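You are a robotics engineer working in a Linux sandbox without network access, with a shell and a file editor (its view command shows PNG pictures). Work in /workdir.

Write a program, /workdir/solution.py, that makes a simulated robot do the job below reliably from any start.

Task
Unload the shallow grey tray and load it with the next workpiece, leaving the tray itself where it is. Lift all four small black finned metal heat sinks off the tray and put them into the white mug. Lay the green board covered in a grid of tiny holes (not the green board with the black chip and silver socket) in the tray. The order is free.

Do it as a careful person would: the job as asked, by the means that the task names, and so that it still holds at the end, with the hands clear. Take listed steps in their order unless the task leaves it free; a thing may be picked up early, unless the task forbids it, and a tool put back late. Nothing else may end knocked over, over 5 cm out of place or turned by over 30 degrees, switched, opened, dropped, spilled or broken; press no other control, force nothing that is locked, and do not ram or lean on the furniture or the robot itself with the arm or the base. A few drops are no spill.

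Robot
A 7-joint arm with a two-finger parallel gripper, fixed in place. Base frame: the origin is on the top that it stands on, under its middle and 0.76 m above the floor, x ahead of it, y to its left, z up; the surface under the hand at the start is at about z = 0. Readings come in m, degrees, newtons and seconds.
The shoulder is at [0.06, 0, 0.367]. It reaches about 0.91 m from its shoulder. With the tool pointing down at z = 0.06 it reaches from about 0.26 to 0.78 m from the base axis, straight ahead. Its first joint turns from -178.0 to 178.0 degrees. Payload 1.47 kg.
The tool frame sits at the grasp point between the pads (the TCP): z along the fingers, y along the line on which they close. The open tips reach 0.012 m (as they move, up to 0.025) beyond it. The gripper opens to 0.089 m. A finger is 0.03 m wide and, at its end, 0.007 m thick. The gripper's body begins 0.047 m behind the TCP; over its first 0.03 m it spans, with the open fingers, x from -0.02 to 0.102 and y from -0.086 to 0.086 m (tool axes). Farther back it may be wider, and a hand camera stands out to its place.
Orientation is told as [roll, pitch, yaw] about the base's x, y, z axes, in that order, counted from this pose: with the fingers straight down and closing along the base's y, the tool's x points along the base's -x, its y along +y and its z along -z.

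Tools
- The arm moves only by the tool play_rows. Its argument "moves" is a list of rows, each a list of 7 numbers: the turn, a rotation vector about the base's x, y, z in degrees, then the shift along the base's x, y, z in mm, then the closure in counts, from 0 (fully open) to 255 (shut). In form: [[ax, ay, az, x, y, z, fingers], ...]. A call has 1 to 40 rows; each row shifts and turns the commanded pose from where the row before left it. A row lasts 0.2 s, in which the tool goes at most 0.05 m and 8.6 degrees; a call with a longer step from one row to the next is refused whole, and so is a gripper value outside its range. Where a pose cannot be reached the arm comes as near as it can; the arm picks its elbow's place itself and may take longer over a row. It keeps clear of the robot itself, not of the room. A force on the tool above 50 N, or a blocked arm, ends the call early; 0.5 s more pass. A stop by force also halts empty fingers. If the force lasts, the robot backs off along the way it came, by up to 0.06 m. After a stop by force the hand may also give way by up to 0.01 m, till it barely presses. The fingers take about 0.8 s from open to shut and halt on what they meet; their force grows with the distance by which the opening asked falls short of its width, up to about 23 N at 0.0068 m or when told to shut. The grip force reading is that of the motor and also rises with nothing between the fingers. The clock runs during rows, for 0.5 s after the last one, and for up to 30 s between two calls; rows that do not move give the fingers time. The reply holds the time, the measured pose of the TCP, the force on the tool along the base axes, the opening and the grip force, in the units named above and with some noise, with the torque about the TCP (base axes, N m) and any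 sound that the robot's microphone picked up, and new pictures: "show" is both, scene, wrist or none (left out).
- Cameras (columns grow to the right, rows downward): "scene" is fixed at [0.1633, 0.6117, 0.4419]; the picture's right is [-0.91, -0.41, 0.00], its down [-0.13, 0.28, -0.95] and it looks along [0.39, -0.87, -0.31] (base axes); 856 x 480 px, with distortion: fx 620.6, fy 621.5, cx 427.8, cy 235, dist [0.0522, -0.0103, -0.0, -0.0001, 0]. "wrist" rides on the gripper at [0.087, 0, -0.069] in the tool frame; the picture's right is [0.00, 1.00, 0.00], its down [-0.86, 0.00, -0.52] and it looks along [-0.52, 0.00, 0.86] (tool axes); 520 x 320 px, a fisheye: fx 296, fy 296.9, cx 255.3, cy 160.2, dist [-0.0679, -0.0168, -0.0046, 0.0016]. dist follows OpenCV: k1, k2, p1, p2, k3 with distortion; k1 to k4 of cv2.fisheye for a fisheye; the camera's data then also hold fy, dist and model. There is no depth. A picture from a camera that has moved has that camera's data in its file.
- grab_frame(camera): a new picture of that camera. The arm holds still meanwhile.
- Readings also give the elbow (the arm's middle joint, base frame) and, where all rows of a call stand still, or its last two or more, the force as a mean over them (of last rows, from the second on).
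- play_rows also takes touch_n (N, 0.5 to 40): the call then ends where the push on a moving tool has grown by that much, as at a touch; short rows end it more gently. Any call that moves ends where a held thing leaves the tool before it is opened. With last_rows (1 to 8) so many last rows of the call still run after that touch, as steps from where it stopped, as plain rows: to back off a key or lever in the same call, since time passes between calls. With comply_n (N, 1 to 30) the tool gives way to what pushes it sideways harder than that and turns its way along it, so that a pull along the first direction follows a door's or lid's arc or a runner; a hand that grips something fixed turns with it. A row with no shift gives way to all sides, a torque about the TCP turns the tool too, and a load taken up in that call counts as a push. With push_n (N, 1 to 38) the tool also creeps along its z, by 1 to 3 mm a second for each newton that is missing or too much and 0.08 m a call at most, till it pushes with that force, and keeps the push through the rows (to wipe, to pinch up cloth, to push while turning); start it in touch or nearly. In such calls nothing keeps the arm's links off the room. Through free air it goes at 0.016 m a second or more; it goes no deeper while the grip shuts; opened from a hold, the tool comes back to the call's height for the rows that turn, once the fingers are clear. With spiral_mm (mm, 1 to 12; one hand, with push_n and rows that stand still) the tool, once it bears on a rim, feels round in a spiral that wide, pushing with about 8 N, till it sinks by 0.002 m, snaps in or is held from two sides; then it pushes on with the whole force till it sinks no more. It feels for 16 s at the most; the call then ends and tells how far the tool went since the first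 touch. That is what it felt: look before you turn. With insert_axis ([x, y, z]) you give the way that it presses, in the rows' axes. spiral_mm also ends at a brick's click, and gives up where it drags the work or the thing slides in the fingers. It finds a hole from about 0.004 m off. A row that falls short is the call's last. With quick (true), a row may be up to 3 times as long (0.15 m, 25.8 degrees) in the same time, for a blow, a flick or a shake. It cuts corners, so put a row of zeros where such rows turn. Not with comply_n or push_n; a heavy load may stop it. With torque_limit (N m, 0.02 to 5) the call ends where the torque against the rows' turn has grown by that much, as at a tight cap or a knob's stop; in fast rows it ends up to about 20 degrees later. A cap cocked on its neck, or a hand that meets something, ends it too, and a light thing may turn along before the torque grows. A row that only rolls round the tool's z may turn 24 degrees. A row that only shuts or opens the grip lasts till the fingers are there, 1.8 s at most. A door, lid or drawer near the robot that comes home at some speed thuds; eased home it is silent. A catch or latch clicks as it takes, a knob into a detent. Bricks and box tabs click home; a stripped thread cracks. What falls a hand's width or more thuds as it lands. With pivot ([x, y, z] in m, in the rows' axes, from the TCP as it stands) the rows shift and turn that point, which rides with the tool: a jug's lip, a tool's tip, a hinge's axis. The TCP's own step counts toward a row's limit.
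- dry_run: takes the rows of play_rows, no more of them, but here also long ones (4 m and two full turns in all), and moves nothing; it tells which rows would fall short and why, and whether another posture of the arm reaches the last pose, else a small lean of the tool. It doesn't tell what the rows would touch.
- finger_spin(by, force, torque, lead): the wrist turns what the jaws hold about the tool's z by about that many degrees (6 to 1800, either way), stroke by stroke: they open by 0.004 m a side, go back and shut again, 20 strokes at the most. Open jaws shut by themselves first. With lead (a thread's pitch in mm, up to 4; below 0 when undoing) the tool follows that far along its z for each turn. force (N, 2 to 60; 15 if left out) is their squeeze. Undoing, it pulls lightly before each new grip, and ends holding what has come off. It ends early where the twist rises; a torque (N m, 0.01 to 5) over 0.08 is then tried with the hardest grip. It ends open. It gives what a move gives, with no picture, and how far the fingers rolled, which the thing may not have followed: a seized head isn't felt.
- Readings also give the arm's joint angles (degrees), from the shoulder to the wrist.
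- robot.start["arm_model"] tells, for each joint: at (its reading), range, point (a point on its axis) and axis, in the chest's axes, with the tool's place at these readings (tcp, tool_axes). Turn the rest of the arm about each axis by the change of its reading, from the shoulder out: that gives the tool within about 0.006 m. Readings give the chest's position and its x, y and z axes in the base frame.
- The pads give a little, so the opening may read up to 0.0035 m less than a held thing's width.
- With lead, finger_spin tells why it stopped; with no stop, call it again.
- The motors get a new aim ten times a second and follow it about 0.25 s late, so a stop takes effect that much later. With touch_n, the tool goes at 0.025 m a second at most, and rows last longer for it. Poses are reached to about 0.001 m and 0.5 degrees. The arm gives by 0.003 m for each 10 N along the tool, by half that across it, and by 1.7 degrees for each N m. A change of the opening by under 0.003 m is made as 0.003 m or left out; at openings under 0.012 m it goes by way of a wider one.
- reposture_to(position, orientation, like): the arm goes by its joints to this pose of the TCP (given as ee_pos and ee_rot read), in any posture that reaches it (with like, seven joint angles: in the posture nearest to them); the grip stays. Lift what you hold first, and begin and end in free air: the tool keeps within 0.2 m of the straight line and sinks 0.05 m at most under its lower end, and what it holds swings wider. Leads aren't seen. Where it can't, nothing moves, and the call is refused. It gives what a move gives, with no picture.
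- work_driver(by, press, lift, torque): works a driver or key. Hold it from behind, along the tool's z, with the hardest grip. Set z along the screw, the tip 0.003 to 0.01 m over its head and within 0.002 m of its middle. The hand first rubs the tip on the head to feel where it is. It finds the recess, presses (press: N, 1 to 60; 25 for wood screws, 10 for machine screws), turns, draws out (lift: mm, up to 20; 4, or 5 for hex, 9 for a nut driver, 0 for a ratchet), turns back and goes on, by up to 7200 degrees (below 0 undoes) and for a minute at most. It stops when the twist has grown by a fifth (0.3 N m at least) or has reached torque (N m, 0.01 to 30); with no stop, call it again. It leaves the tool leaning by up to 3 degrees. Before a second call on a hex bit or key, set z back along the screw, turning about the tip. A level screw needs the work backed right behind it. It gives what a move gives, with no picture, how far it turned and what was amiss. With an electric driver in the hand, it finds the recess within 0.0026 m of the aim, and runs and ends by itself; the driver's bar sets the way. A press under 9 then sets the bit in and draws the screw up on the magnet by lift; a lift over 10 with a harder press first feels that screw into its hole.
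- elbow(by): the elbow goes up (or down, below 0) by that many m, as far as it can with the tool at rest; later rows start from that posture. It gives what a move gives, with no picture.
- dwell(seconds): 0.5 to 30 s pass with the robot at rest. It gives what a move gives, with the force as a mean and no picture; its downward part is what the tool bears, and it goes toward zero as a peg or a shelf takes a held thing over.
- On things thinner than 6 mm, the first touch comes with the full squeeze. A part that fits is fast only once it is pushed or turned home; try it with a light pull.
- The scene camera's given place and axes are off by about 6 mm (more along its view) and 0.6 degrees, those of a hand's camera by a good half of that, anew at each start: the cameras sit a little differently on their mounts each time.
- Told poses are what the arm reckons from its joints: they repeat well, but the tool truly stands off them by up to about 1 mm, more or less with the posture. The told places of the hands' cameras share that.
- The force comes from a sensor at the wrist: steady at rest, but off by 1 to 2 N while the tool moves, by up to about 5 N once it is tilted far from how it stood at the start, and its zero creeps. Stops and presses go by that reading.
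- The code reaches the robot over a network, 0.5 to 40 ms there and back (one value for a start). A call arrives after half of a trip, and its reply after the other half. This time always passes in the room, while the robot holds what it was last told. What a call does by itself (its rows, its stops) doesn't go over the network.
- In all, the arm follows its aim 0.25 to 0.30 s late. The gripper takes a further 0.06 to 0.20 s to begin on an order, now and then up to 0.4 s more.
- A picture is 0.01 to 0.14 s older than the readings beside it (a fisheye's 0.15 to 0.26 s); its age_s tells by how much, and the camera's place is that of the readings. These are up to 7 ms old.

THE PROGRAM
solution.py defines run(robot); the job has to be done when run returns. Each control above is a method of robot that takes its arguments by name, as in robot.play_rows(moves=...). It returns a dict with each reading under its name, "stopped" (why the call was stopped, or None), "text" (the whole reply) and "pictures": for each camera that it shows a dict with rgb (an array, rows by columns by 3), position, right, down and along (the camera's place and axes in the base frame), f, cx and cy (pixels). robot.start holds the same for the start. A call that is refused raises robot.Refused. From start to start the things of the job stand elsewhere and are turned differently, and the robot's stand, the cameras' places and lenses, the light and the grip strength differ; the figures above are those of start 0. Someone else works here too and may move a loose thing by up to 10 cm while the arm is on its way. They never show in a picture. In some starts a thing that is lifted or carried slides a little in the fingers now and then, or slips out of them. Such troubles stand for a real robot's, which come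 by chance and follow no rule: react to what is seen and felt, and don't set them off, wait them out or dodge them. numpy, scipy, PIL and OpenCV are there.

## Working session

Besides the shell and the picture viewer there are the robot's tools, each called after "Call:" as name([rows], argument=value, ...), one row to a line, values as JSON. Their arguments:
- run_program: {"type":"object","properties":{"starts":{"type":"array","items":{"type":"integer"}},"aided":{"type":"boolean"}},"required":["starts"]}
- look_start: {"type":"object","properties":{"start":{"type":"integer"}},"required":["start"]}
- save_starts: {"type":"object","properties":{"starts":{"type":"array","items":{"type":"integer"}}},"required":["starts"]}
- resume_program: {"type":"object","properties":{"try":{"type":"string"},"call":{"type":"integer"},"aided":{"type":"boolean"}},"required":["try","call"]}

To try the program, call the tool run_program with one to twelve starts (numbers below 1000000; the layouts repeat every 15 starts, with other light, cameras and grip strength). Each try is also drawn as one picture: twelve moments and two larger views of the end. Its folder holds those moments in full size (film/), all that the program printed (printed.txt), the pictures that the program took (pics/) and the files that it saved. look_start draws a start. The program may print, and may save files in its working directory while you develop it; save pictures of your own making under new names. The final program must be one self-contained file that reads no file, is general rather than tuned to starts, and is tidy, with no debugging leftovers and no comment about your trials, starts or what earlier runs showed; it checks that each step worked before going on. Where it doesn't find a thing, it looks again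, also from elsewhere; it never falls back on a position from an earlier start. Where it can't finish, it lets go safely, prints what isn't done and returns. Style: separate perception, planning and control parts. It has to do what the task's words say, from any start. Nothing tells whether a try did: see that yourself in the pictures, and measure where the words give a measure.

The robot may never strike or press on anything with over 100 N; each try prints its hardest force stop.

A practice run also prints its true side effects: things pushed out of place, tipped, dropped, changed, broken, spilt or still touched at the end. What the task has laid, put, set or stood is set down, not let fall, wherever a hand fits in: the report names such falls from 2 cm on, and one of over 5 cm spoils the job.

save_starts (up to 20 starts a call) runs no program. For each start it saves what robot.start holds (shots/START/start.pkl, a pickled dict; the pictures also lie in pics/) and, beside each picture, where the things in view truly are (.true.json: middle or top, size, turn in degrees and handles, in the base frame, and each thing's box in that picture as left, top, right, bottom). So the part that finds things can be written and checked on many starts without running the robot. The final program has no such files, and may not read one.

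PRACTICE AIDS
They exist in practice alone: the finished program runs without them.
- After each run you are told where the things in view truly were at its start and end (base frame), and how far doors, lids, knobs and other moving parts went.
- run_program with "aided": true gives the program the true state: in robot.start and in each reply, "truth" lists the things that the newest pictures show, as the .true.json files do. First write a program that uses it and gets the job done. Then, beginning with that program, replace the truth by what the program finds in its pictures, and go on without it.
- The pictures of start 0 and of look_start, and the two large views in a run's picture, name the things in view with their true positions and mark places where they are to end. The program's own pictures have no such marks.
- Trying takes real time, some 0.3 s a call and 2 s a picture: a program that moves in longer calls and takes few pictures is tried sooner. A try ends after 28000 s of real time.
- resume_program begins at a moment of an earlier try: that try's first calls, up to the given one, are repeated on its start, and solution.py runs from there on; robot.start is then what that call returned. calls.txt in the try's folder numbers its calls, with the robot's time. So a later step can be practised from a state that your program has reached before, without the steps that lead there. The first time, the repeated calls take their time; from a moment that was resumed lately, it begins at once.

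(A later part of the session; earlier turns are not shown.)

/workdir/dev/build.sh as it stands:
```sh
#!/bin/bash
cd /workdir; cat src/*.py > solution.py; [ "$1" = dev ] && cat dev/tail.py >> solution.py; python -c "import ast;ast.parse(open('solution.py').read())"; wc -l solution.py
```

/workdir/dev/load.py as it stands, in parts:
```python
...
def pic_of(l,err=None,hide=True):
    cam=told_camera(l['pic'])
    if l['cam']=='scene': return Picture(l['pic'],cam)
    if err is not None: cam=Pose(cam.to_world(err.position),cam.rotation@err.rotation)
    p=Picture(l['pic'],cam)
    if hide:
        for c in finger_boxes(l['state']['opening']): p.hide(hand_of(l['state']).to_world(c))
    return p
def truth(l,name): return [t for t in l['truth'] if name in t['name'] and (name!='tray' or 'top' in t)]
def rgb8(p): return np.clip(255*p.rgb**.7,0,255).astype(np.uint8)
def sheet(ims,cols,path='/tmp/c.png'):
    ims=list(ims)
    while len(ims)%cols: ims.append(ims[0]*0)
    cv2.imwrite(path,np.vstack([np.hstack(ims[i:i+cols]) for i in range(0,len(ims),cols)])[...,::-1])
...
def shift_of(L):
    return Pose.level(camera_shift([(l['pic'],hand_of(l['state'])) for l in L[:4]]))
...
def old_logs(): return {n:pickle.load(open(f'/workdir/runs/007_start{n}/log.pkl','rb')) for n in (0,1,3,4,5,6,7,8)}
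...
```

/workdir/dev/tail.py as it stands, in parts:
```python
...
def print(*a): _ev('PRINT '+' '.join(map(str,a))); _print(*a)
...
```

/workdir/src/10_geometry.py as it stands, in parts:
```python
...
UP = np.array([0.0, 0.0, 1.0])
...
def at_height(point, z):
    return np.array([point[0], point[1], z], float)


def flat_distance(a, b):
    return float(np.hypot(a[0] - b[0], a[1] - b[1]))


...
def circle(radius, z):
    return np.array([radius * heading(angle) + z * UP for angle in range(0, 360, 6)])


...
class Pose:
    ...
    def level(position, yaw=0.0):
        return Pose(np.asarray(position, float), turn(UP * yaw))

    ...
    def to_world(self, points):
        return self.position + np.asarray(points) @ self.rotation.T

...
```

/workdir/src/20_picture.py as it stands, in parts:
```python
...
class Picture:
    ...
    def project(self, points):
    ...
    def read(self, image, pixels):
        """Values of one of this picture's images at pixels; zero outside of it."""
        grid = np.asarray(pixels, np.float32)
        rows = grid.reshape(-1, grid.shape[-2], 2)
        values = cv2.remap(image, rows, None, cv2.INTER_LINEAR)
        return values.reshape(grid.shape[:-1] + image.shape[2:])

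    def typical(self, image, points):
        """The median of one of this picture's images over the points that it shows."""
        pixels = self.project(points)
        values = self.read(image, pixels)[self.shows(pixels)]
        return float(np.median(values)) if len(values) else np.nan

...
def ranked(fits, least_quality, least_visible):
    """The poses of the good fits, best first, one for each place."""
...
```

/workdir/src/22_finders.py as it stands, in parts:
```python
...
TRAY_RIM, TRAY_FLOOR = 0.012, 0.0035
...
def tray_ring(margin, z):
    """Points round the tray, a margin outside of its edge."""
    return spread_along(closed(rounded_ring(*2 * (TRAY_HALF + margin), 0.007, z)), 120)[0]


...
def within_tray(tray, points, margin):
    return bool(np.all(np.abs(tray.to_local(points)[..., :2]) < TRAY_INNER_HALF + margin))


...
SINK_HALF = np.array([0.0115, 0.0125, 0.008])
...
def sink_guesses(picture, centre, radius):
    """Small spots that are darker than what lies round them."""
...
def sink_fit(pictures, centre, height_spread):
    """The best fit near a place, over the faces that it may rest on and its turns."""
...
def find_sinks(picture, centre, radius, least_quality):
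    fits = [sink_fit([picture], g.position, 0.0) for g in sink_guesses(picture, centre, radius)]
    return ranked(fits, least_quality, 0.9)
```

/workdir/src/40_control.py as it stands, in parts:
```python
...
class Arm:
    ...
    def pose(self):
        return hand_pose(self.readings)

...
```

```bash
cd /workdir && cat src/50_job.py dev/tail.py dev/load.py
```

```text
# ---------------------------------------------------------------------------
# The job
# ---------------------------------------------------------------------------

SINK_COUNT = 4
HIGH, LOW = 0.155, 0.115
HELD_SINK = box_corners((-0.017, 0.017), (-0.016, 0.016), (0.008, 0.040))


class Job:
    def __init__(self, robot):
        self.arm = Arm(robot)
        self.cameras = Cameras(self.arm)
        self.kinematics = self.arm.kinematics
        self.bench = self.tray = self.mug = None
        self.sinks_in_mug, self.board_laid = 0, False
        self.slips, self.misses = [], []

    # Looking

    def look(self, target, side, distance, slant):
        pose = view_pose(self.cameras.mount, target, side, distance, slant)
        pose = self.kinematics.within_reach(pose, target, margin=0.02)
        if pose is None:
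            raise Setback("the arm can't reach a place to look from")
        self.arm.set_opening(FULL_OPENING)
        self.arm.travel(pose, HIGH)
        return self.cameras.hand()

    def discover_tray(self):
        """Find the tray in the scene picture or by looking round, and confirm it from above."""
        shoulder, scene = self.kinematics.shoulder, self.cameras.scene()
        facing = bearing(self.arm.pose.position - shoulder)
        places = [tray.position for tray in find_trays(scene, np.zeros(3), 0.85)[:2]]
        places += [shoulder + 0.48 * heading(facing + angle) for angle in (0, 30, -30)]
        for place in places:
            place = at_height(place, 0.0)
            trays = find_trays(self.look(place, bearing(place - shoulder), 0.33, 20), place, 0.3)
            if trays:
                self.tray = trays[0]
                self.bench = Bench(shoulder, self.tray.position, scene.camera.position)
                return
        raise Setback("the tray was not found")

    def look_at_tray(self):
        """Find the tray again, looking across it; gives the picture."""
        for distance, offset in ((0.26, 0.0), (0.33, 0.0), (0.33, 0.1), (0.33, -0.1)):
            side = self.bench.ahead + wrap(self.tray.yaw + 90 - self.bench.ahead, 180)
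            target = self.tray.position + offset * heading(self.bench.ahead)
            picture = self.look(target, side, distance, 23)
            trays = find_trays(picture, self.tray.position, 0.2)
            if trays:
                moved = flat_distance(trays[0].position, self.tray.position) > 0.03
                self.tray = trays[0]
                if not moved:
                    self.arm.swing_elbow(heading(self.bench.front))
                    return picture
        raise Setback("the tray was not found again")

    def measure_camera(self):
        """Show the open fingers against different backgrounds, till the camera is measured."""
        for angle in (-45, 45, -90, 0, 90):
            if self.cameras.shift is None:
                target = self.tray.position + 0.08 * heading(self.bench.ahead)
                self.look(target, self.bench.ahead + angle, 0.28, 15)

    def discover_mug(self):
        """Find the mug roughly, in the scene picture or else from above the tray."""
        mugs = find_mugs(self.cameras.scene(), self.tray.position, 0.5)
        for offset in (0.1, 0.25, -0.05):
            if not mugs and self.arm.held_width is None:
                target = (self.tray.position + offset * heading(self.bench.ahead)
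                          - 0.15 * heading(self.bench.front))
                mugs = find_mugs(self.look(target, self.bench.front, 0.33, 35), target, 0.3)
        if not mugs:
            raise Setback("the mug was not found")
        self.mug = Pose.level(at_height(mugs[0].position, 0.0))

    def prepare(self):
        self.discover_tray()
        self.look_at_tray()
        self.measure_camera()
        self.discover_mug()

    def untried(self, grasps):
        """The best grasp, counting against those that have missed at this place."""
        if not grasps:
            raise Setback("it lies out of reach")

        def misses(grasp):
            return sum(flat_distance(miss.position, grasp.pose.position) < 0.012
                       and np.trace(miss.rotation.T @ grasp.pose.rotation) > 2.5 for miss in self.misses)

        return min(grasps, key=lambda grasp: grasp.cost + 2.5 * misses(grasp))

    def take(self, grasp, least, most, shortfall):
        """Close in along the fingers, grip and draw back a little."""
        self.arm.move(grasp.pose.backed(0.022), 0.02)
        left = self.arm.feel(grasp.pose, 3.0, 0.003)
        if left > shortfall or not self.arm.grip(least, most):
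            self.misses.append(grasp.pose)
            self.arm.set_opening(grasp.opening)
            self.arm.move(grasp.pose.backed(0.09), 0.02)
            raise Setback("the grasp missed")
        self.arm.move(self.arm.pose.backed(0.03), 0.008)

    # The heat sinks

    def next_sink(self):
        """A heat sink that is not in the mug, the others near it, and a picture of them."""
        picture = self.look_at_tray()
        centre = self.tray.position + (TRAY_FLOOR + SINK_HALF[2]) * UP
        sinks = [sink for sink in find_sinks(picture, centre, 0.1, 0.5)
                 if within_tray(self.tray, sink.position, 0.006)]
        if sinks:
            sinks.sort(key=lambda sink: -sink.position @ heading(self.bench.front))
            return sinks[0], sinks[1:], picture
        places = self.slips[::-1] + [self.tray.position, (self.tray.position + self.mug.position) / 2]
        for place, angle in product(places, (0, 90)):
            place = at_height(place, 0.015)
            picture = self.look(place, self.bench.ahead + angle * self.bench.handed, 0.25, 20)
            sinks = [sink for sink in find_sinks(picture, place, 0.16, 0.85)
                     if flat_distance(sink.position, self.mug.position) > MUG_RADIUS]
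            if sinks:
                return sinks[0], sinks[1:], picture
        return None

    def pick_sink(self, sink, others, picture):
        obstacles = obstacle_points(self.tray, self.mug, others)
        grasp = self.untried(sink_grasps(sink, obstacles, self.bench, self.kinematics))
        self.arm.travel(grasp.pose.backed(0.1), HIGH)
        closer = self.cameras.hand()
        fit = sink_fit([picture, closer], sink.position, 0.006)
        if fit.quality < 0.55 or sink_fit([closer], fit.pose.position, 0.0).quality < 0.4:
            raise Setback("the heat sink is no longer where it was seen")
        grasp = self.untried(sink_grasps(fit.pose, obstacles, self.bench, self.kinematics))
        self.arm.set_opening(grasp.opening)
        self.arm.move(grasp.pose.backed(0.09))
        self.take(grasp, 0.012, 0.032, 0.007)

    def over_mug(self, height):
        pose = Pose(at_height(self.mug.position, height), hand_rotation(self.bench.front))
        pose = self.kinematics.within_reach(pose, at_height(self.mug.position, MUG_HEIGHT), margin=0.005)
        if pose is None:
            raise Setback("the mug stands out of reach")
        return pose

    def aim_at_mug(self):
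        """Bring the hand over the mug as it stands now."""
        for _ in range(5):
            self.arm.travel(self.over_mug(HIGH), HIGH, 0.03)
            mugs = find_mugs(self.cameras.hand(HELD_SINK), self.mug.position, 0.15)
            if not mugs:
                self.arm.move(self.arm.pose.shifted(0.12 * heading(self.bench.front)), 0.03)
                self.discover_mug()
                continue
            moved = flat_distance(mugs[0].position, self.mug.position) > 0.015
            self.mug = mugs[0]
            if not moved:
                return
        raise Setback("the mug was not found under the hand")

    def put_sink_in_mug(self):
        """Lower the heat sink as deep as the hand fits in, and let go of it there."""
        for _ in range(3):
            self.aim_at_mug()
            self.arm.move(self.over_mug(0.14), 0.015)
            self.arm.feel(self.over_mug(0.074), 2.0)
            fit = mug_fit(self.cameras.hand(HELD_SINK), self.mug)
            inside = (self.arm.pose.position[2] < 0.103 and fit.quality > 0.35
                      and flat_distance(fit.pose.position, self.arm.pose.position) < 0.02)
            if inside:
                self.arm.set_opening(self.arm.opening + 0.0045)
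                self.sinks_in_mug += 1
            self.arm.move(self.over_mug(HIGH), 0.02)
            if inside:
                return
        raise Setback("the hand did not get into the mug")

    def unload_one(self):
        """Tells whether there may be more to do."""
        if self.arm.held_width is None:
            found = self.next_sink()
            if found is None:
                return False
            self.pick_sink(*found)
        self.put_sink_in_mug()
        return self.sinks_in_mug < SINK_COUNT

    # The board

    def close_look_at_board(self, place):
        outward = bearing(place - self.kinematics.shoulder)
        picture = self.look(place, outward, 0.2, 0)
        boards = find_boards(picture, place, 0.14)
        return (boards[0], picture) if boards else None

    def locate_board(self):
        """Search the bench for the board; gives its pose and a close picture of it."""
        ahead, front = heading(self.bench.ahead), heading(self.bench.front)
        places = self.slips[-1:] + [self.tray.position + along * ahead + across * front for along, across
                                    in ((0.28, 0), (0.05, 0), (0.38, 0), (0.25, -0.08), (-0.1, 0))]
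        for place in places:
            place = at_height(place, 0.012)
            picture = self.look(place, self.bench.ahead, 0.3, 0)
            for board in find_boards(picture, place, 0.26)[:2]:
                found = self.close_look_at_board(at_height(board.position, 0.012))
                if found:
                    return found
        raise Setback("the perforated board was not found")

    def pick_board(self):
        """Gives the board's pose in the hand."""
        board, picture = self.locate_board()
        obstacles = obstacle_points(self.tray, self.mug, [])
        grasp = self.untried(board_grasps(board, obstacles, self.bench, self.kinematics))
        self.arm.move(grasp.pose.backed(0.1))
        closer = self.cameras.hand()
        fit = board_fit([picture, closer], board, [0.006, 0.006, 0.006, 3, 3, 10])
        if fit.quality < 0.68:
            raise Setback("the board is no longer where it was seen")
        board = fit.pose if fit.pose.rotation[2, 2] < 0.99 else Pose.level(fit.pose.position, fit.pose.yaw)
        grasp = self.untried(board_grasps(board, obstacles, self.bench, self.kinematics))
        self.arm.set_opening(grasp.opening)
        self.arm.move(grasp.pose.backed(0.08))
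        self.take(grasp, 0.0012, 0.006, 0.009)
        self.arm.move(grasp.pose.backed(0.09), 0.015)
        return pinched_board(board, grasp.pose)

    def lay_board(self, held):
        corners = held.to_world(box_corners(*np.outer(BOARD_HALF + 0.004, [-1, 1]), [-0.006, 0.01]))
        for aside, height in ((0.1, LOW), (0.1, HIGH), (0.0, HIGH), (0.2, HIGH)):
            pose = laying_pose(self.tray, held, self.bench)
            place = pose.position + aside * np.sign(held.position[1]) * pose.rotation[:, 1]
            self.arm.travel(Pose(at_height(place, height), pose.rotation), LOW, 0.025)
            trays = find_trays(self.cameras.hand(corners), self.tray.position, 0.2)
            if trays:
                self.tray = trays[0]
                break
        else:
            raise Setback("the tray was not found again")
        pose = laying_pose(self.tray, held, self.bench)
        self.arm.travel(pose.shifted(0.025 * UP), LOW, 0.02)
        self.arm.feel(pose.shifted(-0.008 * UP), 2.0, 0.002)
        self.arm.set_opening(0.012)
        self.arm.move(self.arm.pose.backed(0.1), 0.02)

    def board_in_tray(self):
        picture = self.look_at_tray()
        centre = self.tray.position + (TRAY_FLOOR + BOARD_TOP) * UP
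        fits = [board_fit([picture], Pose(at_height(board.position, centre[2]), board.rotation),
                          [0.006, 0.006, 0, 0, 0, 10]) for board in find_boards(picture, centre, 0.1)]
        return any(within_tray(self.tray, fit.pose.to_world(BOARD_CORNERS), 0.003) for fit in fits)

    def load_board(self):
        """Tells whether there may be more to do."""
        if self.arm.held_width is None:
            self.held_board = self.pick_board()
        self.lay_board(self.held_board)
        self.board_laid = self.board_in_tray()
        return not self.board_laid

    # Keeping at it

    def repeat(self, step, tries):
        """Run a step till it has no more to do, going on after setbacks."""
        self.slips, self.misses = [], []
        for _ in range(tries):
            try:
                if not step():
                    break
            except (Setback, self.arm.robot.Refused) as setback:
                print(f"Setback: {setback}.")
                if isinstance(setback, Slipped):
                    self.slips.append(self.arm.pose.position)
                self.get_clear()
        self.let_go()

    def get_clear(self):
        pose = self.arm.pose
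        if pose.position[2] < LOW:
            self.arm.play(self.arm.rows_to(pose.backed(LOW - pose.position[2]), 0.02))

    def let_go(self):
        """Set down whatever is still in the hand, over the tray if that can be reached."""
        if self.arm.held_width is None:
            return
        with suppress(Setback):
            self.arm.travel(Pose(at_height(self.tray.position, LOW), self.arm.pose.rotation), HIGH)
        with suppress(Setback):
            self.arm.feel(Pose(at_height(self.arm.pose.position, 0.02), self.arm.pose.rotation), 2.0)
        self.arm.set_opening(self.arm.opening + 0.008)
        self.get_clear()

    def report(self):
        if self.sinks_in_mug < SINK_COUNT:
            print(f"Not done: only {self.sinks_in_mug} of {SINK_COUNT} heat sinks are known to be in the mug.")
        if not self.board_laid:
            print("Not done: the perforated board is not in the tray.")


def run(robot):
    job = Job(robot)
    job.repeat(job.prepare, 3)
    if job.mug is not None:
        job.repeat(job.unload_one, 14)
        job.repeat(job.load_board, 6)
    job.report()


# ---- development recorder ----
import pickle as _pk, traceback as _tb
_LOG=[]; _EV=[]; _ST={}
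def _fmt(v):
    if isinstance(v,Pose): return f"P({v.position[0]:.4f},{v.position[1]:.4f},{v.position[2]:.4f} y{v.yaw:.0f} t{np.degrees(np.arccos(np.clip(abs(v.rotation[2,2]),0,1))):.0f})"
    if isinstance(v,Fit): return f"F({_fmt(v.pose)} q{v.quality:.2f} v{v.visible:.2f})"
    if isinstance(v,(list,tuple)): return '['+' '.join(map(_fmt,v))+']'
    if isinstance(v,np.ndarray): return str(np.round(v,4)) if v.size<8 else 'arr'
    if isinstance(v,float): return f"{v:.4f}"
    if isinstance(v,Picture): return 'pic'
    if 'Grasp' in type(v).__name__: return f"G({_fmt(v.pose)} o{v.opening:.3f} c{v.cost:.2f})"
    return str(v)[:60]
def _ev(s): _EV.append(f"[{_ST.get('n',0)} t{_ST.get('s',{}).get('clock',0):.0f} p{len(_LOG)-1}] {s}")
class _Rec:
    def __init__(s,r): s.r=r; s.start=r.start; s.Refused=r.Refused; _ST['s']={k:v for k,v in r.start.items() if k!='pictures'}; _ST['n']=0
    def __getattr__(s,n):
        def f(**k):
            r=getattr(s.r,n)(**k); _ST['n']+=1
            if n=='grab_frame':
                import sys; fr=sys._getframe(); names=[]
                while fr: names.append(fr.f_code.co_name); fr=fr.f_back
                tag=[x for x in names if x not in('f','grab','hand','scene','look','g')][0]
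                _LOG.append(dict(tag=tag,cam=k['camera'],pic=r['pictures'][k['camera']],state=_ST['s'],truth=r.get('truth'),call=_ST['n']))
            elif 'ee_pos' in r:
                _ST['s']={a:b for a,b in r.items() if a!='pictures'}
                if r.get('stopped') or n=='reposture_to': _ev(f"{n} {(r.get('stopped') or '')[:70]} at {np.round(r['ee_pos'],3)} o={r['opening']} elbow {np.round(r['elbow'],2)}")
            return r
        return f
def _spy(owner,name):
    o=owner[name] if isinstance(owner,dict) else getattr(owner,name)
    def g(*a,**k):
        import sys; top=sys._getframe(1).f_code.co_name
        r=o(*a,**k)
        if top not in('<listcomp>','find_sinks','find_mugs','find_boards','find_trays'): _ev(f"{name} -> {_fmt(r)}"+(f" o={a[0].opening}" if name=='grip' else ''))
        return r
    if isinstance(owner,dict): owner[name]=g
    else: setattr(owner,name,g)
for _n in 'find_trays find_mugs find_sinks find_boards sink_fit mug_fit board_fit camera_shift'.split(): _spy(globals(),_n)
for _c,_n in ((Job,'untried'),(Job,'board_in_tray'),(Arm,'feel'),(Arm,'grip')): _spy(_c,_n)
_print=print
def print(*a): _ev('PRINT '+' '.join(map(str,a))); _print(*a)
_run=run
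def run(robot):
    try: _run(_Rec(robot))
    except Exception: _ev(_tb.format_exc()); raise
    finally:
        _ev('END'); _pk.dump(_LOG,open('log.pkl','wb')); open('events.txt','w').write('\n'.join(_EV)+'\n')
import glob,pickle,json,time,sys
for f in sorted(glob.glob('/workdir/src/*.py')): exec(compile(open(f).read(),f,'exec'))
np.set_printoptions(precision=3,suppress=True,linewidth=200)
def hand_of(s): return Pose(np.array(s['ee_pos']),Rotation.from_euler('xyz',s['ee_rot'],degrees=True).as_matrix()@TOOL_DOWN)
def pic_of(l,err=None,hide=True):
    cam=told_camera(l['pic'])
    if l['cam']=='scene': return Picture(l['pic'],cam)
    if err is not None: cam=Pose(cam.to_world(err.position),cam.rotation@err.rotation)
    p=Picture(l['pic'],cam)
    if hide:
        for c in finger_boxes(l['state']['opening']): p.hide(hand_of(l['state']).to_world(c))
    return p
def truth(l,name): return [t for t in l['truth'] if name in t['name'] and (name!='tray' or 'top' in t)]
def rgb8(p): return np.clip(255*p.rgb**.7,0,255).astype(np.uint8)
def sheet(ims,cols,path='/tmp/c.png'):
    ims=list(ims)
    while len(ims)%cols: ims.append(ims[0]*0)
    cv2.imwrite(path,np.vstack([np.hstack(ims[i:i+cols]) for i in range(0,len(ims),cols)])[...,::-1])
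def crop(p,pts,size=300,margin=12,col=(255,255,0),extra=None):
    px=p.project(pts); c=(px.min(0)+px.max(0))/2; h=(px.max(0)-px.min(0)).max()/2+margin; k=size/(2*h)
    M=np.array([[k,0,size/2-k*c[0]],[0,k,size/2-k*c[1]]]); im=cv2.warpAffine(rgb8(p),M,(size,size),flags=cv2.INTER_CUBIC)
    for q in px@M[:,:2].T+M[:,2]: cv2.circle(im,tuple(int(round(v*16)) for v in q),14,col,-1,cv2.LINE_AA,4)
    if extra: cv2.putText(im,extra,(4,16),0,.5,(255,0,255),2)
    return im
def shift_of(L):
    return Pose.level(camera_shift([(l['pic'],hand_of(l['state'])) for l in L[:4]]))
def mugc(m): return at_height(np.array(m['centre'])-0.019*heading(m['yaw']),0)
def old_logs(): return {n:pickle.load(open(f'/workdir/runs/007_start{n}/log.pkl','rb')) for n in (0,1,3,4,5,6,7,8)}
def start_truth(n):
    T=[]
    for c in ('scene','wrist'):
        d=json.load(open(f'/workdir/shots/{n}/pics/000_{c}.true.json')); T+=d if isinstance(d,list) else d['things']
    return dict(truth=T)
```

```bash
cd /workdir && dev/build.sh dev
```

```text
1294 solution.py
```

Call:
run_program(starts=[0,1,2], aided=true)

```text
start 0: the program ran to its end; ended at 206 s after 179 calls; force stops 0; side effects: none; picture: runs/008_start0/film.png
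truly, at the start (base frame, m): heat sink middle [0.43, 0.043, 0.012], turned 180.0 degrees; mug middle [0.546, -0.269, 0.048], turned -30.0 degrees; heat sink middle [0.43, 0.008, 0.012], turned 180.0 degrees; heat sink middle [0.43, -0.028, 0.012], turned 180.0 degrees; heat sink middle [0.438, -0.069, 0.012], turned 176.0 degrees; perforated prototyping board middle [0.797, -0.02, 0.013], turned -171.0 degrees; grey battery tray top [0.43, -0.01, 0.003], turned -90.0 degrees; micro servo bag middle [0.687, -0.103, 0.032], turned -91.0 degrees; jumper wire bag middle [0.656, -0.098, 0.023], turned -173.0 degrees; usb lead bag middle [0.662, -0.127, 0.027], turned -173.0 degrees; blue case latch middle [0.635, 0.051, 0.036], turned to 24.0 degrees (shut 0.0, open 168.0); clear parts case middle [0.633, -0.014, 0.019], turned -173.0 degrees; parts case lid middle [0.656, -0.13, 0.015], turned to 191.4 degrees (shut 0.0, open 194.0); light sensor bag middle [0.7, -0.035, 0.004], turned 6.0 degrees; temperature sensor bag middle [0.701, -0.008, 0.006], turned 32.0 degrees; tilt sensor bag middle [0.659, -0.004, 0.004], turned 86.0 degrees
truly, at the end (base frame, m): heat sink middle [0.432, 0.043, 0.012], turned 180.0 degrees; mug middle [0.546, -0.269, 0.048], turned -30.0 degrees; heat sink middle [0.431, 0.008, 0.012], turned 180.0 degrees; heat sink middle [0.439, -0.069, 0.012], turned 176.0 degrees; perforated prototyping board middle [0.437, -0.01, 0.027], turned 180.0 degrees; grey battery tray top [0.431, -0.01, 0.003], turned -90.0 degrees; grey battery tray middle [0.431, -0.01, 0.006], turned -90.0 degrees; battery holder bag middle [0.526, -0.125, 0.008], turned 13.0 degrees; white mini breadboard middle [0.593, -0.042, 0.006], turned -177.0 degrees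; buzzer bag middle [0.606, 0.011, 0.006], turned -87.0 degrees; blue case latch middle [0.635, 0.051, 0.036], turned to 24.0 degrees (shut 0.0, open 168.0); clear parts case middle [0.633, -0.014, 0.019], turned -173.0 degrees; tilt sensor bag middle [0.659, -0.004, 0.004], turned 86.0 degrees; jumper wire bag middle [0.656, -0.098, 0.023], turned -173.0 degrees; push button bag middle [0.682, 0.018, 0.006], turned -51.0 degrees; usb lead bag middle [0.662, -0.127, 0.027], turned -173.0 degrees
truly, parts that move: blue case latch turns from 0 (shut) to 168 (open) degrees: 24 at the start, 24 to 24 on the way, 24 at the end; parts case lid turns from 0 (shut) to 194 (open) degrees: 191.4 at the start, 191.4 to 191.4 on the way, 191.4 at the end; brown box flap turns from 0 (shut) to 150 (open) degrees: -0 at the start, -0 to -0 on the way, -0 at the end
Setback: the heat sink is no longer where it was seen.
Setback: the heat sink is no longer where it was seen.
Setback: the heat sink is no longer where it was seen.
Setback: the grasp missed.
Setback: the grasp missed.
Setback: the grasp missed.
Setback: the heat sink is no longer where it was seen.
Setback: the heat sink is no longer where it was seen.
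Setback: the heat sink is no longer where it was seen.
Setback: the heat sink is no longer where it was seen.
Setback: the heat sink is no longer where it was seen.
Setback: the heat sink is no longer where it was seen.
Setback: the heat sink is no longer where it was seen.
Setback: the grasp missed.
Not done: only 0 of 4 heat sinks are known to be in the mug.

start 1: the program ran to its end; ended at 252 s after 206 calls; force stops 0; side effects: none; picture: runs/008_start1/film.png
truly, at the start (base frame, m): heat sink middle [0.309, 0.37, 0.012], turned -135.0 degrees; mug middle [0.611, 0.231, 0.048], turned 15.0 degrees; heat sink middle [0.334, 0.345, 0.012], turned -135.0 degrees; heat sink middle [0.359, 0.32, 0.012], turned -135.0 degrees; heat sink middle [0.384, 0.295, 0.012], turned -135.0 degrees; perforated prototyping board middle [0.613, 0.585, 0.013], turned -126.0 degrees; grey battery tray top [0.346, 0.332, 0.003], turned -45.0 degrees; blue case latch middle [0.448, 0.52, 0.036], turned to 24.0 degrees (shut 0.0, open 168.0); grey battery tray middle [0.346, 0.332, 0.006], turned -45.0 degrees; buzzer bag middle [0.456, 0.472, 0.006], turned -42.0 degrees
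truly, at the end (base frame, m): heat sink middle [0.311, 0.371, 0.012], turned -136.0 degrees; mug middle [0.611, 0.231, 0.048], turned 15.0 degrees; heat sink middle [0.335, 0.346, 0.012], turned -135.0 degrees; heat sink middle [0.385, 0.296, 0.012], turned -135.0 degrees; perforated prototyping board middle [0.347, 0.336, 0.027], turned -137.0 degrees; grey battery tray top [0.348, 0.334, 0.003], turned -45.0 degrees; grey battery tray middle [0.348, 0.334, 0.006], turned -45.0 degrees; battery holder bag middle [0.496, 0.319, 0.008], turned 58.0 degrees; white mini breadboard middle [0.484, 0.425, 0.006], turned -131.0 degrees; buzzer bag middle [0.456, 0.472, 0.006], turned -42.0 degrees; blue case latch middle [0.448, 0.52, 0.036], turned to 24.0 degrees (shut 0.0, open 168.0); clear parts case middle [0.493, 0.473, 0.019], turned -128.0 degrees; tilt sensor bag middle [0.504, 0.499, 0.004], turned 131.0 degrees; jumper wire bag middle [0.568, 0.43, 0.023], turned -128.0 degrees; push button bag middle [0.504, 0.53, 0.006], turned -6.0 degrees; usb lead bag middle [0.593, 0.414, 0.027], turned -128.0 degrees
truly, parts that move: blue case latch turns from 0 (shut) to 168 (open) degrees: 24 at the start, 24 to 24 on the way, 24 at the end
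Setback: the grasp missed.
Setback: the grasp missed.
Setback: the grasp missed.
Setback: the grasp missed.
Setback: the heat sink is no longer where it was seen.
Setback: the heat sink is no longer where it was seen.
Setback: the heat sink is no longer where it was seen.
Setback: the grasp missed.
Setback: the grasp missed.
Setback: the grasp missed.
Setback: the heat sink is no longer where it was seen.
Setback: the heat sink is no longer where it was seen.
Setback: the heat sink is no longer where it was seen.
Setback: the heat sink is no longer where it was seen.
Not done: only 0 of 4 heat sinks are known to be in the mug.

start 2: the program ran to its end; ended at 279 s after 222 calls; force stops 0; side effects: none; picture: runs/008_start2/film.png
truly, at the start (base frame, m): heat sink middle [0.53, 0.043, 0.012], turned -180.0 degrees; mug middle [0.646, -0.269, 0.048], turned -30.0 degrees; heat sink middle [0.53, 0.008, 0.012], turned -180.0 degrees; heat sink middle [0.53, -0.028, 0.012], turned -180.0 degrees; heat sink middle [0.53, -0.063, 0.012], turned -180.0 degrees; perforated prototyping board middle [0.897, -0.02, 0.013], turned -171.0 degrees; grey battery tray top [0.53, -0.01, 0.003], turned -90.0 degrees; blue case latch middle [0.735, 0.051, 0.036], turned to 24.0 degrees (shut 0.0, open 168.0); white mini breadboard middle [0.693, -0.042, 0.006], turned -177.0 degrees; jumper wire bag middle [0.756, -0.098, 0.023], turned -173.0 degrees; clear parts case middle [0.733, -0.014, 0.019], turned -173.0 degrees; micro servo bag middle [0.787, -0.103, 0.032], turned -91.0 degrees; buzzer bag middle [0.706, 0.011, 0.006], turned -87.0 degrees; usb lead bag middle [0.762, -0.127, 0.027], turned -173.0 degrees; battery holder bag middle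 [0.626, -0.125, 0.008], turned 13.0 degrees; parts case lid middle [0.756, -0.13, 0.015], turned to 191.4 degrees (shut 0.0, open 194.0)
truly, at the end (base frame, m): heat sink middle [0.535, 0.043, 0.012], turned 180.0 degrees; mug middle [0.646, -0.269, 0.048], turned -30.0 degrees; heat sink middle [0.532, 0.008, 0.012], turned 180.0 degrees; heat sink middle [0.531, -0.063, 0.012], turned 180.0 degrees; perforated prototyping board middle [0.532, -0.013, 0.027], turned 179.0 degrees; grey battery tray top [0.532, -0.01, 0.003], turned -90.0 degrees; grey battery tray middle [0.532, -0.01, 0.006], turned -90.0 degrees; battery holder bag middle [0.626, -0.125, 0.008], turned 13.0 degrees; white mini breadboard middle [0.693, -0.042, 0.006], turned -177.0 degrees; buzzer bag middle [0.706, 0.011, 0.006], turned -87.0 degrees; blue case latch middle [0.735, 0.051, 0.036], turned to 24.0 degrees (shut 0.0, open 168.0); clear parts case middle [0.733, -0.014, 0.019], turned -173.0 degrees; jumper wire bag middle [0.756, -0.098, 0.023], turned -173.0 degrees; tilt sensor bag middle [0.759, -0.004, 0.004], turned 86.0 degrees; usb lead bag middle [0.762, -0.127, 0.027], turned -173.0 degrees; push button bag middle [0.782, 0.018, 0.006], turned -51.0 degrees
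truly, parts that move: blue case latch turns from 0 (shut) to 168 (open) degrees: 24 at the start, 24 to 24 on the way, 24 at the end; parts case lid turns from 0 (shut) to 194 (open) degrees: 191.4 at the start, 191.4 to 191.4 on the way, 191.4 at the end
Setback: the heat sink is no longer where it was seen.
Setback: the grasp missed.
Setback: the grasp missed.
Setback: the grasp missed.
Setback: the grasp missed.
Setback: the grasp missed.
Setback: the grasp missed.
Setback: the grasp missed.
Setback: the heat sink is no longer where it was seen.
Setback: the grasp missed.
Setback: the heat sink is no longer where it was seen.
Setback: the grasp missed.
Setback: the grasp missed.
Setback: the heat sink is no longer where it was seen.
Not done: only 0 of 4 heat sinks are known to be in the mug.
```

```bash
cd /workdir && cut -c1-260 runs/008_start0/events.txt | head -70; echo; cut -c1-260 runs/008_start2/events.txt | tail -40
```

```text
[1 t0 p0] find_trays -> [P(0.4201,-0.0062,-0.0018 y89 t0)]
[4 t8 p1] find_trays -> [P(0.4358,-0.0126,0.0000 y90 t0)]
[7 t10 p2] find_trays -> [P(0.4348,-0.0118,0.0000 y90 t0)]
[8 t13 p2] reposture_to  at [ 0.46  -0.012  0.158] o=0.0888 elbow [0.12 0.11 0.64]
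[11 t16 p3] camera_shift -> [-0.0014  0.0014  0.0032]
[12 t16 p4] find_mugs -> [P(0.5175,-0.2544,-0.0051 y0 t0)]
[15 t20 p5] find_trays -> [P(0.4328,-0.0115,0.0000 y90 t0)]
[15 t20 p5] find_sinks -> [P(0.4386,-0.0695,0.0115 y-4 t0) P(0.4308,-0.0290,0.0115 y178 t0) P(0.4312,0.0072,0.0115 y0 t0) P(0.4315,0.0480,0.0115 y1 t0) P(0.4068,0.0471,0.0115 y-1 t90) P(0.5034,-0.0979,0.0115 y12 t90) P(0.4595,0.0488,0.0115 y89 t0)]
[15 t20 p5] untried -> G(P(0.4595,0.0488,0.0366 y-1 t0) o0.037 c2.37)
[19 t23 p6] sink_fit -> F(P(0.4582,0.0504,0.0086 y87 t0) q0.50 v1.00)
[19 t23 p6] PRINT Setback: the heat sink is no longer where it was seen.
[23 t26 p7] find_trays -> [P(0.4329,-0.0112,0.0000 y89 t0)]
[23 t26 p7] find_sinks -> [P(0.4316,0.0421,0.0115 y-1 t0) P(0.4386,-0.0695,0.0115 y-6 t0) P(0.4310,-0.0288,0.0115 y-1 t0) P(0.4312,0.0074,0.0115 y-0 t0) P(0.4092,0.0486,0.0115 y179 t0) P(0.5068,-0.0944,0.0115 y93 t0) P(0.4596,0.0489,0.0115 y89 t0)]
[23 t26 p7] untried -> G(P(0.4596,0.0489,0.0366 y-1 t0) o0.037 c2.37)
[27 t30 p8] sink_fit -> F(P(0.4580,0.0507,0.0078 y89 t0) q0.48 v1.00)
[27 t30 p8] PRINT Setback: the heat sink is no longer where it was seen.
[31 t32 p9] find_trays -> [P(0.4329,-0.0113,0.0000 y90 t0)]
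[31 t32 p9] find_sinks -> [P(0.4385,-0.0696,0.0115 y175 t0) P(0.4314,0.0422,0.0115 y-1 t0) P(0.4312,0.0074,0.0115 y-0 t0) P(0.4309,-0.0289,0.0115 y-1 t0) P(0.5067,-0.0945,0.0115 y94 t0) P(0.4594,0.0491,0.0115 y92 t0)]
[31 t32 p9] untried -> G(P(0.4594,0.0491,0.0366 y2 t0) o0.037 c2.34)
[35 t36 p10] sink_fit -> F(P(0.4571,0.0526,0.0078 y168 t90) q0.43 v1.00)
[35 t36 p10] PRINT Setback: the heat sink is no longer where it was seen.
[39 t39 p11] find_trays -> [P(0.4328,-0.0116,0.0000 y90 t0)]
[39 t39 p11] find_sinks -> [P(0.4388,-0.0694,0.0115 y-5 t0) P(0.4317,0.0421,0.0115 y-1 t0) P(0.4308,-0.0288,0.0115 y-1 t0) P(0.4311,0.0074,0.0115 y-180 t0) P(0.5035,-0.0976,0.0115 y12 t90) P(0.4094,0.0482,0.0115 y180 t0)]
[39 t39 p11] untried -> G(P(0.4094,0.0482,0.0364 y-0 t0) o0.039 c2.36)
[43 t42 p12] sink_fit -> F(P(0.4054,0.0503,0.0056 y0 t0) q0.61 v1.00)
[43 t42 p12] sink_fit -> F(P(0.4042,0.0500,0.0056 y2 t0) q0.65 v1.00)
[43 t42 p12] untried -> G(P(0.4054,0.0503,0.0307 y90 t0) o0.037 c5.49)
[47 t50 p12] play_rows stopped in row 5: the force on the tool changed by as much as was aske at [0.405 0.05  0.044] o=0.0363 elbow [0.19 0.11 0.61]
[47 t50 p12] feel -> 0.0135
[48 t51 p12] PRINT Setback: the grasp missed.
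[53 t58 p13] find_trays -> [P(0.4329,-0.0111,0.0000 y90 t0)]
[54 t60 p13] reposture_to  at [ 0.458 -0.011  0.158] o=0.0885 elbow [0.12 0.11 0.64]
[54 t60 p13] find_sinks -> [P(0.4310,-0.0287,0.0115 y-1 t0) P(0.4385,-0.0694,0.0115 y-4 t0) P(0.4312,0.0076,0.0115 y0 t0) P(0.4318,0.0427,0.0115 y3 t0) P(0.4092,0.0484,0.0115 y179 t0) P(0.5032,-0.0974,0.0115 y13 t90)]
[54 t60 p13] untried -> G(P(0.4092,0.0484,0.0364 y-1 t0) o0.039 c2.37)
[58 t63 p14] sink_fit -> F(P(0.4070,0.0509,0.0075 y92 t0) q0.55 v1.00)
[58 t63 p14] sink_fit -> F(P(0.4051,0.0506,0.0075 y-1 t0) q0.65 v1.00)
[58 t63 p14] untried -> G(P(0.4070,0.0509,0.0276 y2 t0) o0.037 c5.34)
[62 t68 p14] play_rows stopped in row 4: the force on the tool changed by as much as was aske at [0.407 0.051 0.045] o=0.0372 elbow [0.17 0.17 0.59]
[62 t68 p14] feel -> 0.0170
[63 t70 p14] PRINT Setback: the grasp missed.
[68 t74 p15] find_trays -> [P(0.4337,-0.0114,0.0000 y89 t0)]
[68 t74 p15] find_sinks -> [P(0.4319,-0.0287,0.0115 y-1 t0) P(0.4322,0.0074,0.0115 y0 t0) P(0.4324,0.0422,0.0115 y1 t0) P(0.4393,-0.0693,0.0115 y-5 t0) P(0.4100,0.0484,0.0115 y3 t0) P(0.5035,-0.0976,0.0115 y12 t90)]
[68 t74 p15] untried -> G(P(0.4100,0.0484,0.0364 y3 t0) o0.039 c2.72)
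[72 t77 p16] sink_fit -> F(P(0.4091,0.0505,0.0087 y93 t0) q0.62 v1.00)
[72 t77 p16] sink_fit -> F(P(0.4065,0.0500,0.0087 y1 t0) q0.69 v1.00)
[72 t77 p16] untried -> G(P(0.4091,0.0505,0.0340 y-87 t0) o0.033 c6.32)
[76 t85 p16] play_rows stopped in row 6: the force on the tool changed by as much as was aske at [0.41  0.05  0.045] o=0.0333 elbow [0.15 0.22 0.55]
[76 t85 p16] feel -> 0.0106
[77 t86 p16] PRINT Setback: the grasp missed.
[82 t93 p17] find_trays -> [P(0.4336,-0.0111,0.0000 y90 t0)]
[82 t93 p17] find_sinks -> [P(0.4391,-0.0692,0.0115 y-5 t0) P(0.4316,-0.0285,0.0115 y-1 t0) P(0.4327,0.0422,0.0115 y-1 t0) P(0.4319,0.0076,0.0115 y0 t0) P(0.4096,0.0497,0.0115 y89 t0) P(0.5067,-0.0941,0.0115 y93 t0)]
[82 t93 p17] untried -> G(P(0.4096,0.0497,0.0368 y89 t0) o0.033 c3.70)
[86 t98 p18] sink_fit -> F(P(0.4078,0.0497,0.0093 y94 t0) q0.49 v1.00)
[86 t98 p18] PRINT Setback: the heat sink is no longer where it was seen.
[90 t104 p19] find_trays -> [P(0.4339,-0.0114,0.0000 y90 t0)]
[90 t104 p19] find_sinks -> [P(0.4317,-0.0288,0.0115 y-1 t0) P(0.4394,-0.0694,0.0115 y86 t0) P(0.4322,0.0072,0.0115 y1 t0) P(0.4327,0.0419,0.0115 y-1 t0) P(0.4106,0.0483,0.0115 y177 t0) P(0.5036,-0.0978,0.0115 y12 t90) P(0.4604,0.0490,0.0115 y89 t0)]
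[90 t104 p19] untried -> G(P(0.4604,0.0490,0.0366 y-1 t0) o0.037 c2.37)
[94 t107 p20] sink_fit -> F(P(0.4589,0.0504,0.0079 y86 t0) q0.48 v1.00)
[94 t107 p20] PRINT Setback: the heat sink is no longer where it was seen.
[98 t110 p21] find_trays -> [P(0.4336,-0.0113,0.0000 y89 t0)]
[98 t110 p21] find_sinks -> [P(0.4392,-0.0697,0.0115 y-5 t0) P(0.4316,-0.0291,0.0115 y-2 t0) P(0.4320,0.0072,0.0115 y0 t0) P(0.4326,0.0419,0.0115 y-1 t0) P(0.4101,0.0493,0.0115 y89 t0) P(0.5032,-0.0975,0.0115 y13 t90) P(0.4606,0.0487,0.0115 y88 t0)]
[98 t110 p21] untried -> G(P(0.4606,0.0487,0.0366 y-2 t0) o0.037 c2.38)
[102 t113 p22] sink_fit -> F(P(0.4587,0.0507,0.0083 y88 t0) q0.50 v1.00)
[102 t113 p22] PRINT Setback: the heat sink is no longer where it was seen.
[106 t116 p23] find_trays -> [P(0.4334,-0.0112,0.0000 y90 t0)]
[106 t116 p23] find_sinks -> [P(0.4314,-0.0285,0.0115 y-1 t0) P(0.4319,0.0075,0.0115 y0 t0) P(0.4390,-0.0693,0.0115 y-4 t0) P(0.4329,0.0424,0.0115 y3 t0) P(0.4096,0.0496,0.0115 y88 t0) P(0.5065,-0.0942,0.0115 y93 t0) P(0.4600,0.0491,0.0115 y90 t0)]
[106 t116 p23] untried -> G(P(0.4600,0.0491,0.0366 y-0 t0) o0.037 c2.86)
[110 t120 p24] sink_fit -> F(P(0.4587,0.0509,0.0064 y90 t0) q0.46 v1.00)
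[110 t120 p24] PRINT Setback: the heat sink is no longer where it was seen.
[114 t123 p25] find_trays -> [P(0.4337,-0.0112,0.0000 y90 t0)]

[157 t193 p29] find_sinks -> [P(0.5307,0.0082,0.0115 y0 t0) P(0.5308,-0.0280,0.0115 y-1 t0) P(0.5307,-0.0628,0.0115 y2 t0) P(0.5333,0.0434,0.0115 y0 t0) P(0.5082,0.0485,0.0115 y0 t90) P(0.6026,-0.0957,0.0115 y11 t90) P(0.5650,-0.0914,0.0115 y105 t90)]
[157 t193 p29] untried -> G(P(0.5082,0.0485,0.0399 y0 t0) o0.039 c1.51)
[161 t196 p30] sink_fit -> F(P(0.5054,0.0556,0.0031 y94 t90) q0.66 v1.00)
[161 t196 p30] sink_fit -> F(P(0.5052,0.0557,0.0031 y3 t90) q0.77 v1.00)
[161 t196 p30] untried -> G(P(0.5054,0.0556,0.0320 y-86 t0) o0.033 c6.83)
[165 t204 p30] play_rows stopped in row 5: the force on the tool changed by as much as was aske at [0.506 0.056 0.045] o=0.0327 elbow [0.21 0.18 0.54]
[165 t204 p30] feel -> 0.0130
[166 t205 p30] PRINT Setback: the grasp missed.
[171 t211 p31] find_trays -> [P(0.5326,-0.0101,0.0000 y90 t0)]
[171 t211 p31] find_sinks -> [P(0.5310,0.0082,0.0115 y-0 t0) P(0.5308,-0.0628,0.0115 y1 t0) P(0.5308,-0.0279,0.0115 y0 t0) P(0.5337,0.0435,0.0115 y1 t0) P(0.6026,-0.0956,0.0115 y12 t90) P(0.5077,0.0500,0.0115 y-1 t0) P(0.5650,-0.0903,0.0115 y105 t90)]
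[171 t211 p31] untried -> G(P(0.5077,0.0500,0.0364 y-1 t0) o0.039 c2.38)
[175 t214 p32] sink_fit -> F(P(0.5053,0.0557,0.0029 y2 t90) q0.65 v1.00)
[175 t214 p32] sink_fit -> F(P(0.5051,0.0559,0.0029 y2 t90) q0.81 v1.00)
[175 t214 p32] untried -> G(P(0.5053,0.0557,0.0279 y2 t0) o0.030 c4.92)
[179 t220 p32] play_rows stopped in row 7: the force on the tool changed by as much as was aske at [0.506 0.056 0.037] o=0.0297 elbow [0.24 0.13 0.57]
[179 t220 p32] feel -> 0.0092
[180 t222 p32] PRINT Setback: the grasp missed.
[185 t226 p33] find_trays -> [P(0.5328,-0.0104,0.0000 y90 t0)]
[185 t226 p33] find_sinks -> [P(0.5309,-0.0280,0.0115 y-0 t0) P(0.5311,0.0080,0.0115 y-0 t0) P(0.5312,-0.0629,0.0115 y-1 t0) P(0.5342,0.0432,0.0115 y1 t0) P(0.5103,0.0505,0.0115 y92 t0) P(0.6060,-0.0934,0.0115 y101 t0) P(0.5651,-0.0902,0.0115 y99 t90)]
[185 t226 p33] untried -> G(P(0.5103,0.0505,0.0368 y92 t0) o0.033 c4.29)
[189 t232 p34] sink_fit -> F(P(0.5133,0.0492,0.0161 y90 t0) q0.55 v1.00)
[189 t232 p34] sink_fit -> F(P(0.5175,0.0470,0.0161 y174 t90) q0.17 v1.00)
[189 t232 p34] PRINT Setback: the heat sink is no longer where it was seen.
[193 t238 p35] find_boards -> [P(0.9010,-0.0204,-0.0007 y9 t0)]
[197 t243 p36] find_boards -> [P(0.8969,-0.0205,0.0092 y9 t0) P(0.8940,-0.0057,-0.0380 y98 t0)]
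[197 t243 p36] untried -> G(P(0.8639,-0.0257,0.0329 y99 t29) o0.014 c1.31)
[200 t249 p37] board_fit -> F(P(0.8970,-0.0211,0.0128 y9 t1) q0.82 v1.00)
[200 t249 p37] untried -> G(P(0.8643,-0.0264,0.0367 y99 t28) o0.014 c1.31)
[204 t255 p37] feel -> 0.0012
[205 t257 p37] grip -> True o=0.0026
[210 t264 p38] find_trays -> []
[213 t266 p39] find_trays -> [P(0.5318,-0.0124,0.0000 y88 t0)]
[216 t271 p39] play_rows stopped in row 5: the force on the tool changed by as much as was aske at [ 0.507 -0.012  0.053] o=0.0023 elbow [0.25 0.06 0.59]
[216 t271 p39] feel -> 0.0270
[222 t279 p40] find_trays -> [P(0.5326,-0.0101,0.0000 y89 t0)]
[222 t279 p40] find_boards -> [P(0.5336,-0.0130,0.0311 y-1 t0)]
[222 t279 p40] board_fit -> F(P(0.5304,-0.0121,0.0083 y4 t0) q0.39 v1.00)
[222 t279 p40] board_in_tray -> True
[222 t279 p40] PRINT Not done: only 0 of 4 heat sinks are known to be in the mug.
[222 t279 p40] END
```

```bash
cd /workdir && cat > /tmp/a.py <<'E'
exec(open('/workdir/dev/load.py').read())
ims=[]
for n,idx in ((0,(5,6)),(1,(5,6)),(2,(5,6))):
    L=pickle.load(open(f'runs/008_start{n}/log.pkl','rb'))
    for i in idx:
        p=pic_of(L[i]); ims.append(rgb8(p)); print(n,i,L[i]['tag'])
sheet(ims,2)
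E
python /tmp/a.py
```

```text
0 5 look_at_tray
0 6 pick_sink
1 5 look_at_tray
1 6 pick_sink
2 5 look_at_tray
2 6 pick_sink
```

View /tmp/c.png

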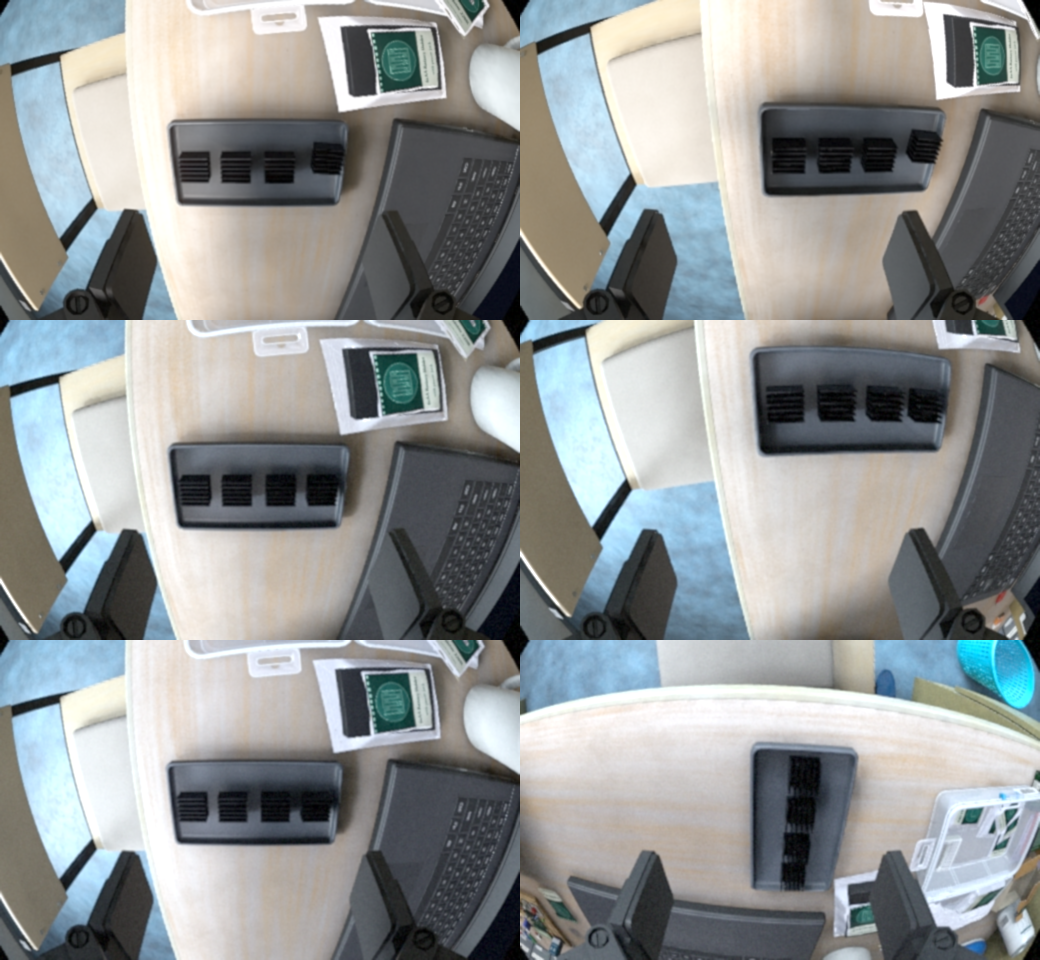

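```bash
cd /workdir && cat > /tmp/a.py <<'E'
exec(open('/workdir/dev/load.py').read())
rows=[]
logs=[(f'8.{n}',pickle.load(open(f'runs/008_start{n}/log.pkl','rb'))) for n in (0,1,2)]+[(f'7.{n}',L) for n,L in old_logs().items()]
for nm,L in logs:
    W=[l for l in L if l['cam']=='wrist']
    err=shift_of(W)
    k=0
    for l in W:
        S=[np.array(t['centre']) for t in truth(l,'heat sink')]; T=truth(l,'tray')
        if not T or not S or l['state']['opening']<0.08: continue
        k+=1
        if k>4: break
        p=pic_of(l,err); tray=Pose.level(at_height(T[0]['top'],0),T[0]['yaw'])
        c=tray.position+0.0115*UP
        floor=p.typical(p.light,tray.to_world(tray_ring(-0.011,0.006)))
        for g in sink_guesses(p,c,0.14):
            f=sink_fit([p],g.position,0.0)
            if f.quality<0.45 or f.visible<0.9: continue
            m=f.pose.position
            tr=min(flat_distance(m,s) for s in S)<0.006
            ins=p.typical(p.light,m+circle(0.005,0))
            ring=p.read(p.light,p.project(m+circle(0.024,0)))
            rows.append((tr,f.quality,floor-ins,np.percentile(ring,25)-ins,np.percentile(ring,40)-ins,within_tray(tray,m,0.006),nm,l['tag']))
for tr in (1,0):
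  for w in (1,0):
    R=np.array([r[1:5] for r in rows if r[0]==tr and r[5]==w],float)
    print('true' if tr else 'false','in' if w else 'out',len(R))
    if len(R): print(np.percentile(R,[0,5,50,95,100],axis=0).T)
E
python /tmp/a.py
```

```text
true in 154
[[ 0.667  0.854  1.     1.     1.   ]
 [ 0.809  0.979  1.515  2.035  2.171]
 [-0.316  0.149  1.178  1.642  1.932]
 [ 0.304  0.95   1.382  1.774  1.985]]
true out 0
false in 12
[[ 0.562  0.562  0.635  0.725  0.771]
 [-0.245 -0.211 -0.056  0.638  1.251]
 [-0.961 -0.955 -0.573  0.585  1.261]
 [-0.037 -0.01   0.173  0.789  1.354]]
false out 73
[[ 0.479  0.521  0.688  0.8    0.833]
 [-0.091  0.251  0.895  1.371  1.589]
 [ 0.018  0.105  0.362  0.638  0.909]
 [ 0.313  0.379  1.154  1.73   1.81 ]]
```

```bash
cd /workdir && python - <<'E'
import re
p='src/22_finders.py'; s=open(p).read()
s=s.replace('''    return ranked(fits, least_quality, 0.9)

''','''    return ranked(fits, least_quality, 0.9)


def sinks_on(tray, picture):
    """The heat sinks on the tray; they are blacker than its floor."""
    floor = picture.typical(picture.light, tray.to_world(tray_ring(-0.011, TRAY_RIM / 2)))
    centre = tray.position + (TRAY_FLOOR + SINK_HALF[2]) * UP
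    return [sink for sink in find_sinks(picture, centre, 0.1, 0.5)
            if within_tray(tray, sink.position, 0.006)
            and picture.typical(picture.light, sink.position + circle(0.005, 0.0)) < floor - 0.45]

''')
open(p,'w').write(s)
p='src/50_job.py'; s=open(p).read()
s=s.replace('''        centre = self.tray.position + (TRAY_FLOOR + SINK_HALF[2]) * UP
        sinks = [sink for sink in find_sinks(picture, centre, 0.1, 0.5)
                 if within_tray(self.tray, sink.position, 0.006)]
''','''        sinks = sinks_on(self.tray, picture)
''')
open(p,'w').write(s)
p='dev/tail.py'; s=open(p).read()
s=s.replace("'find_trays find_mugs find_sinks","'sinks_on find_trays find_mugs find_sinks").replace("if top not in('<listcomp>',","if top not in('<listcomp>','sinks_on',")
open(p,'w').write(s)
E
dev/build.sh dev
```

```text
1301 solution.py
```

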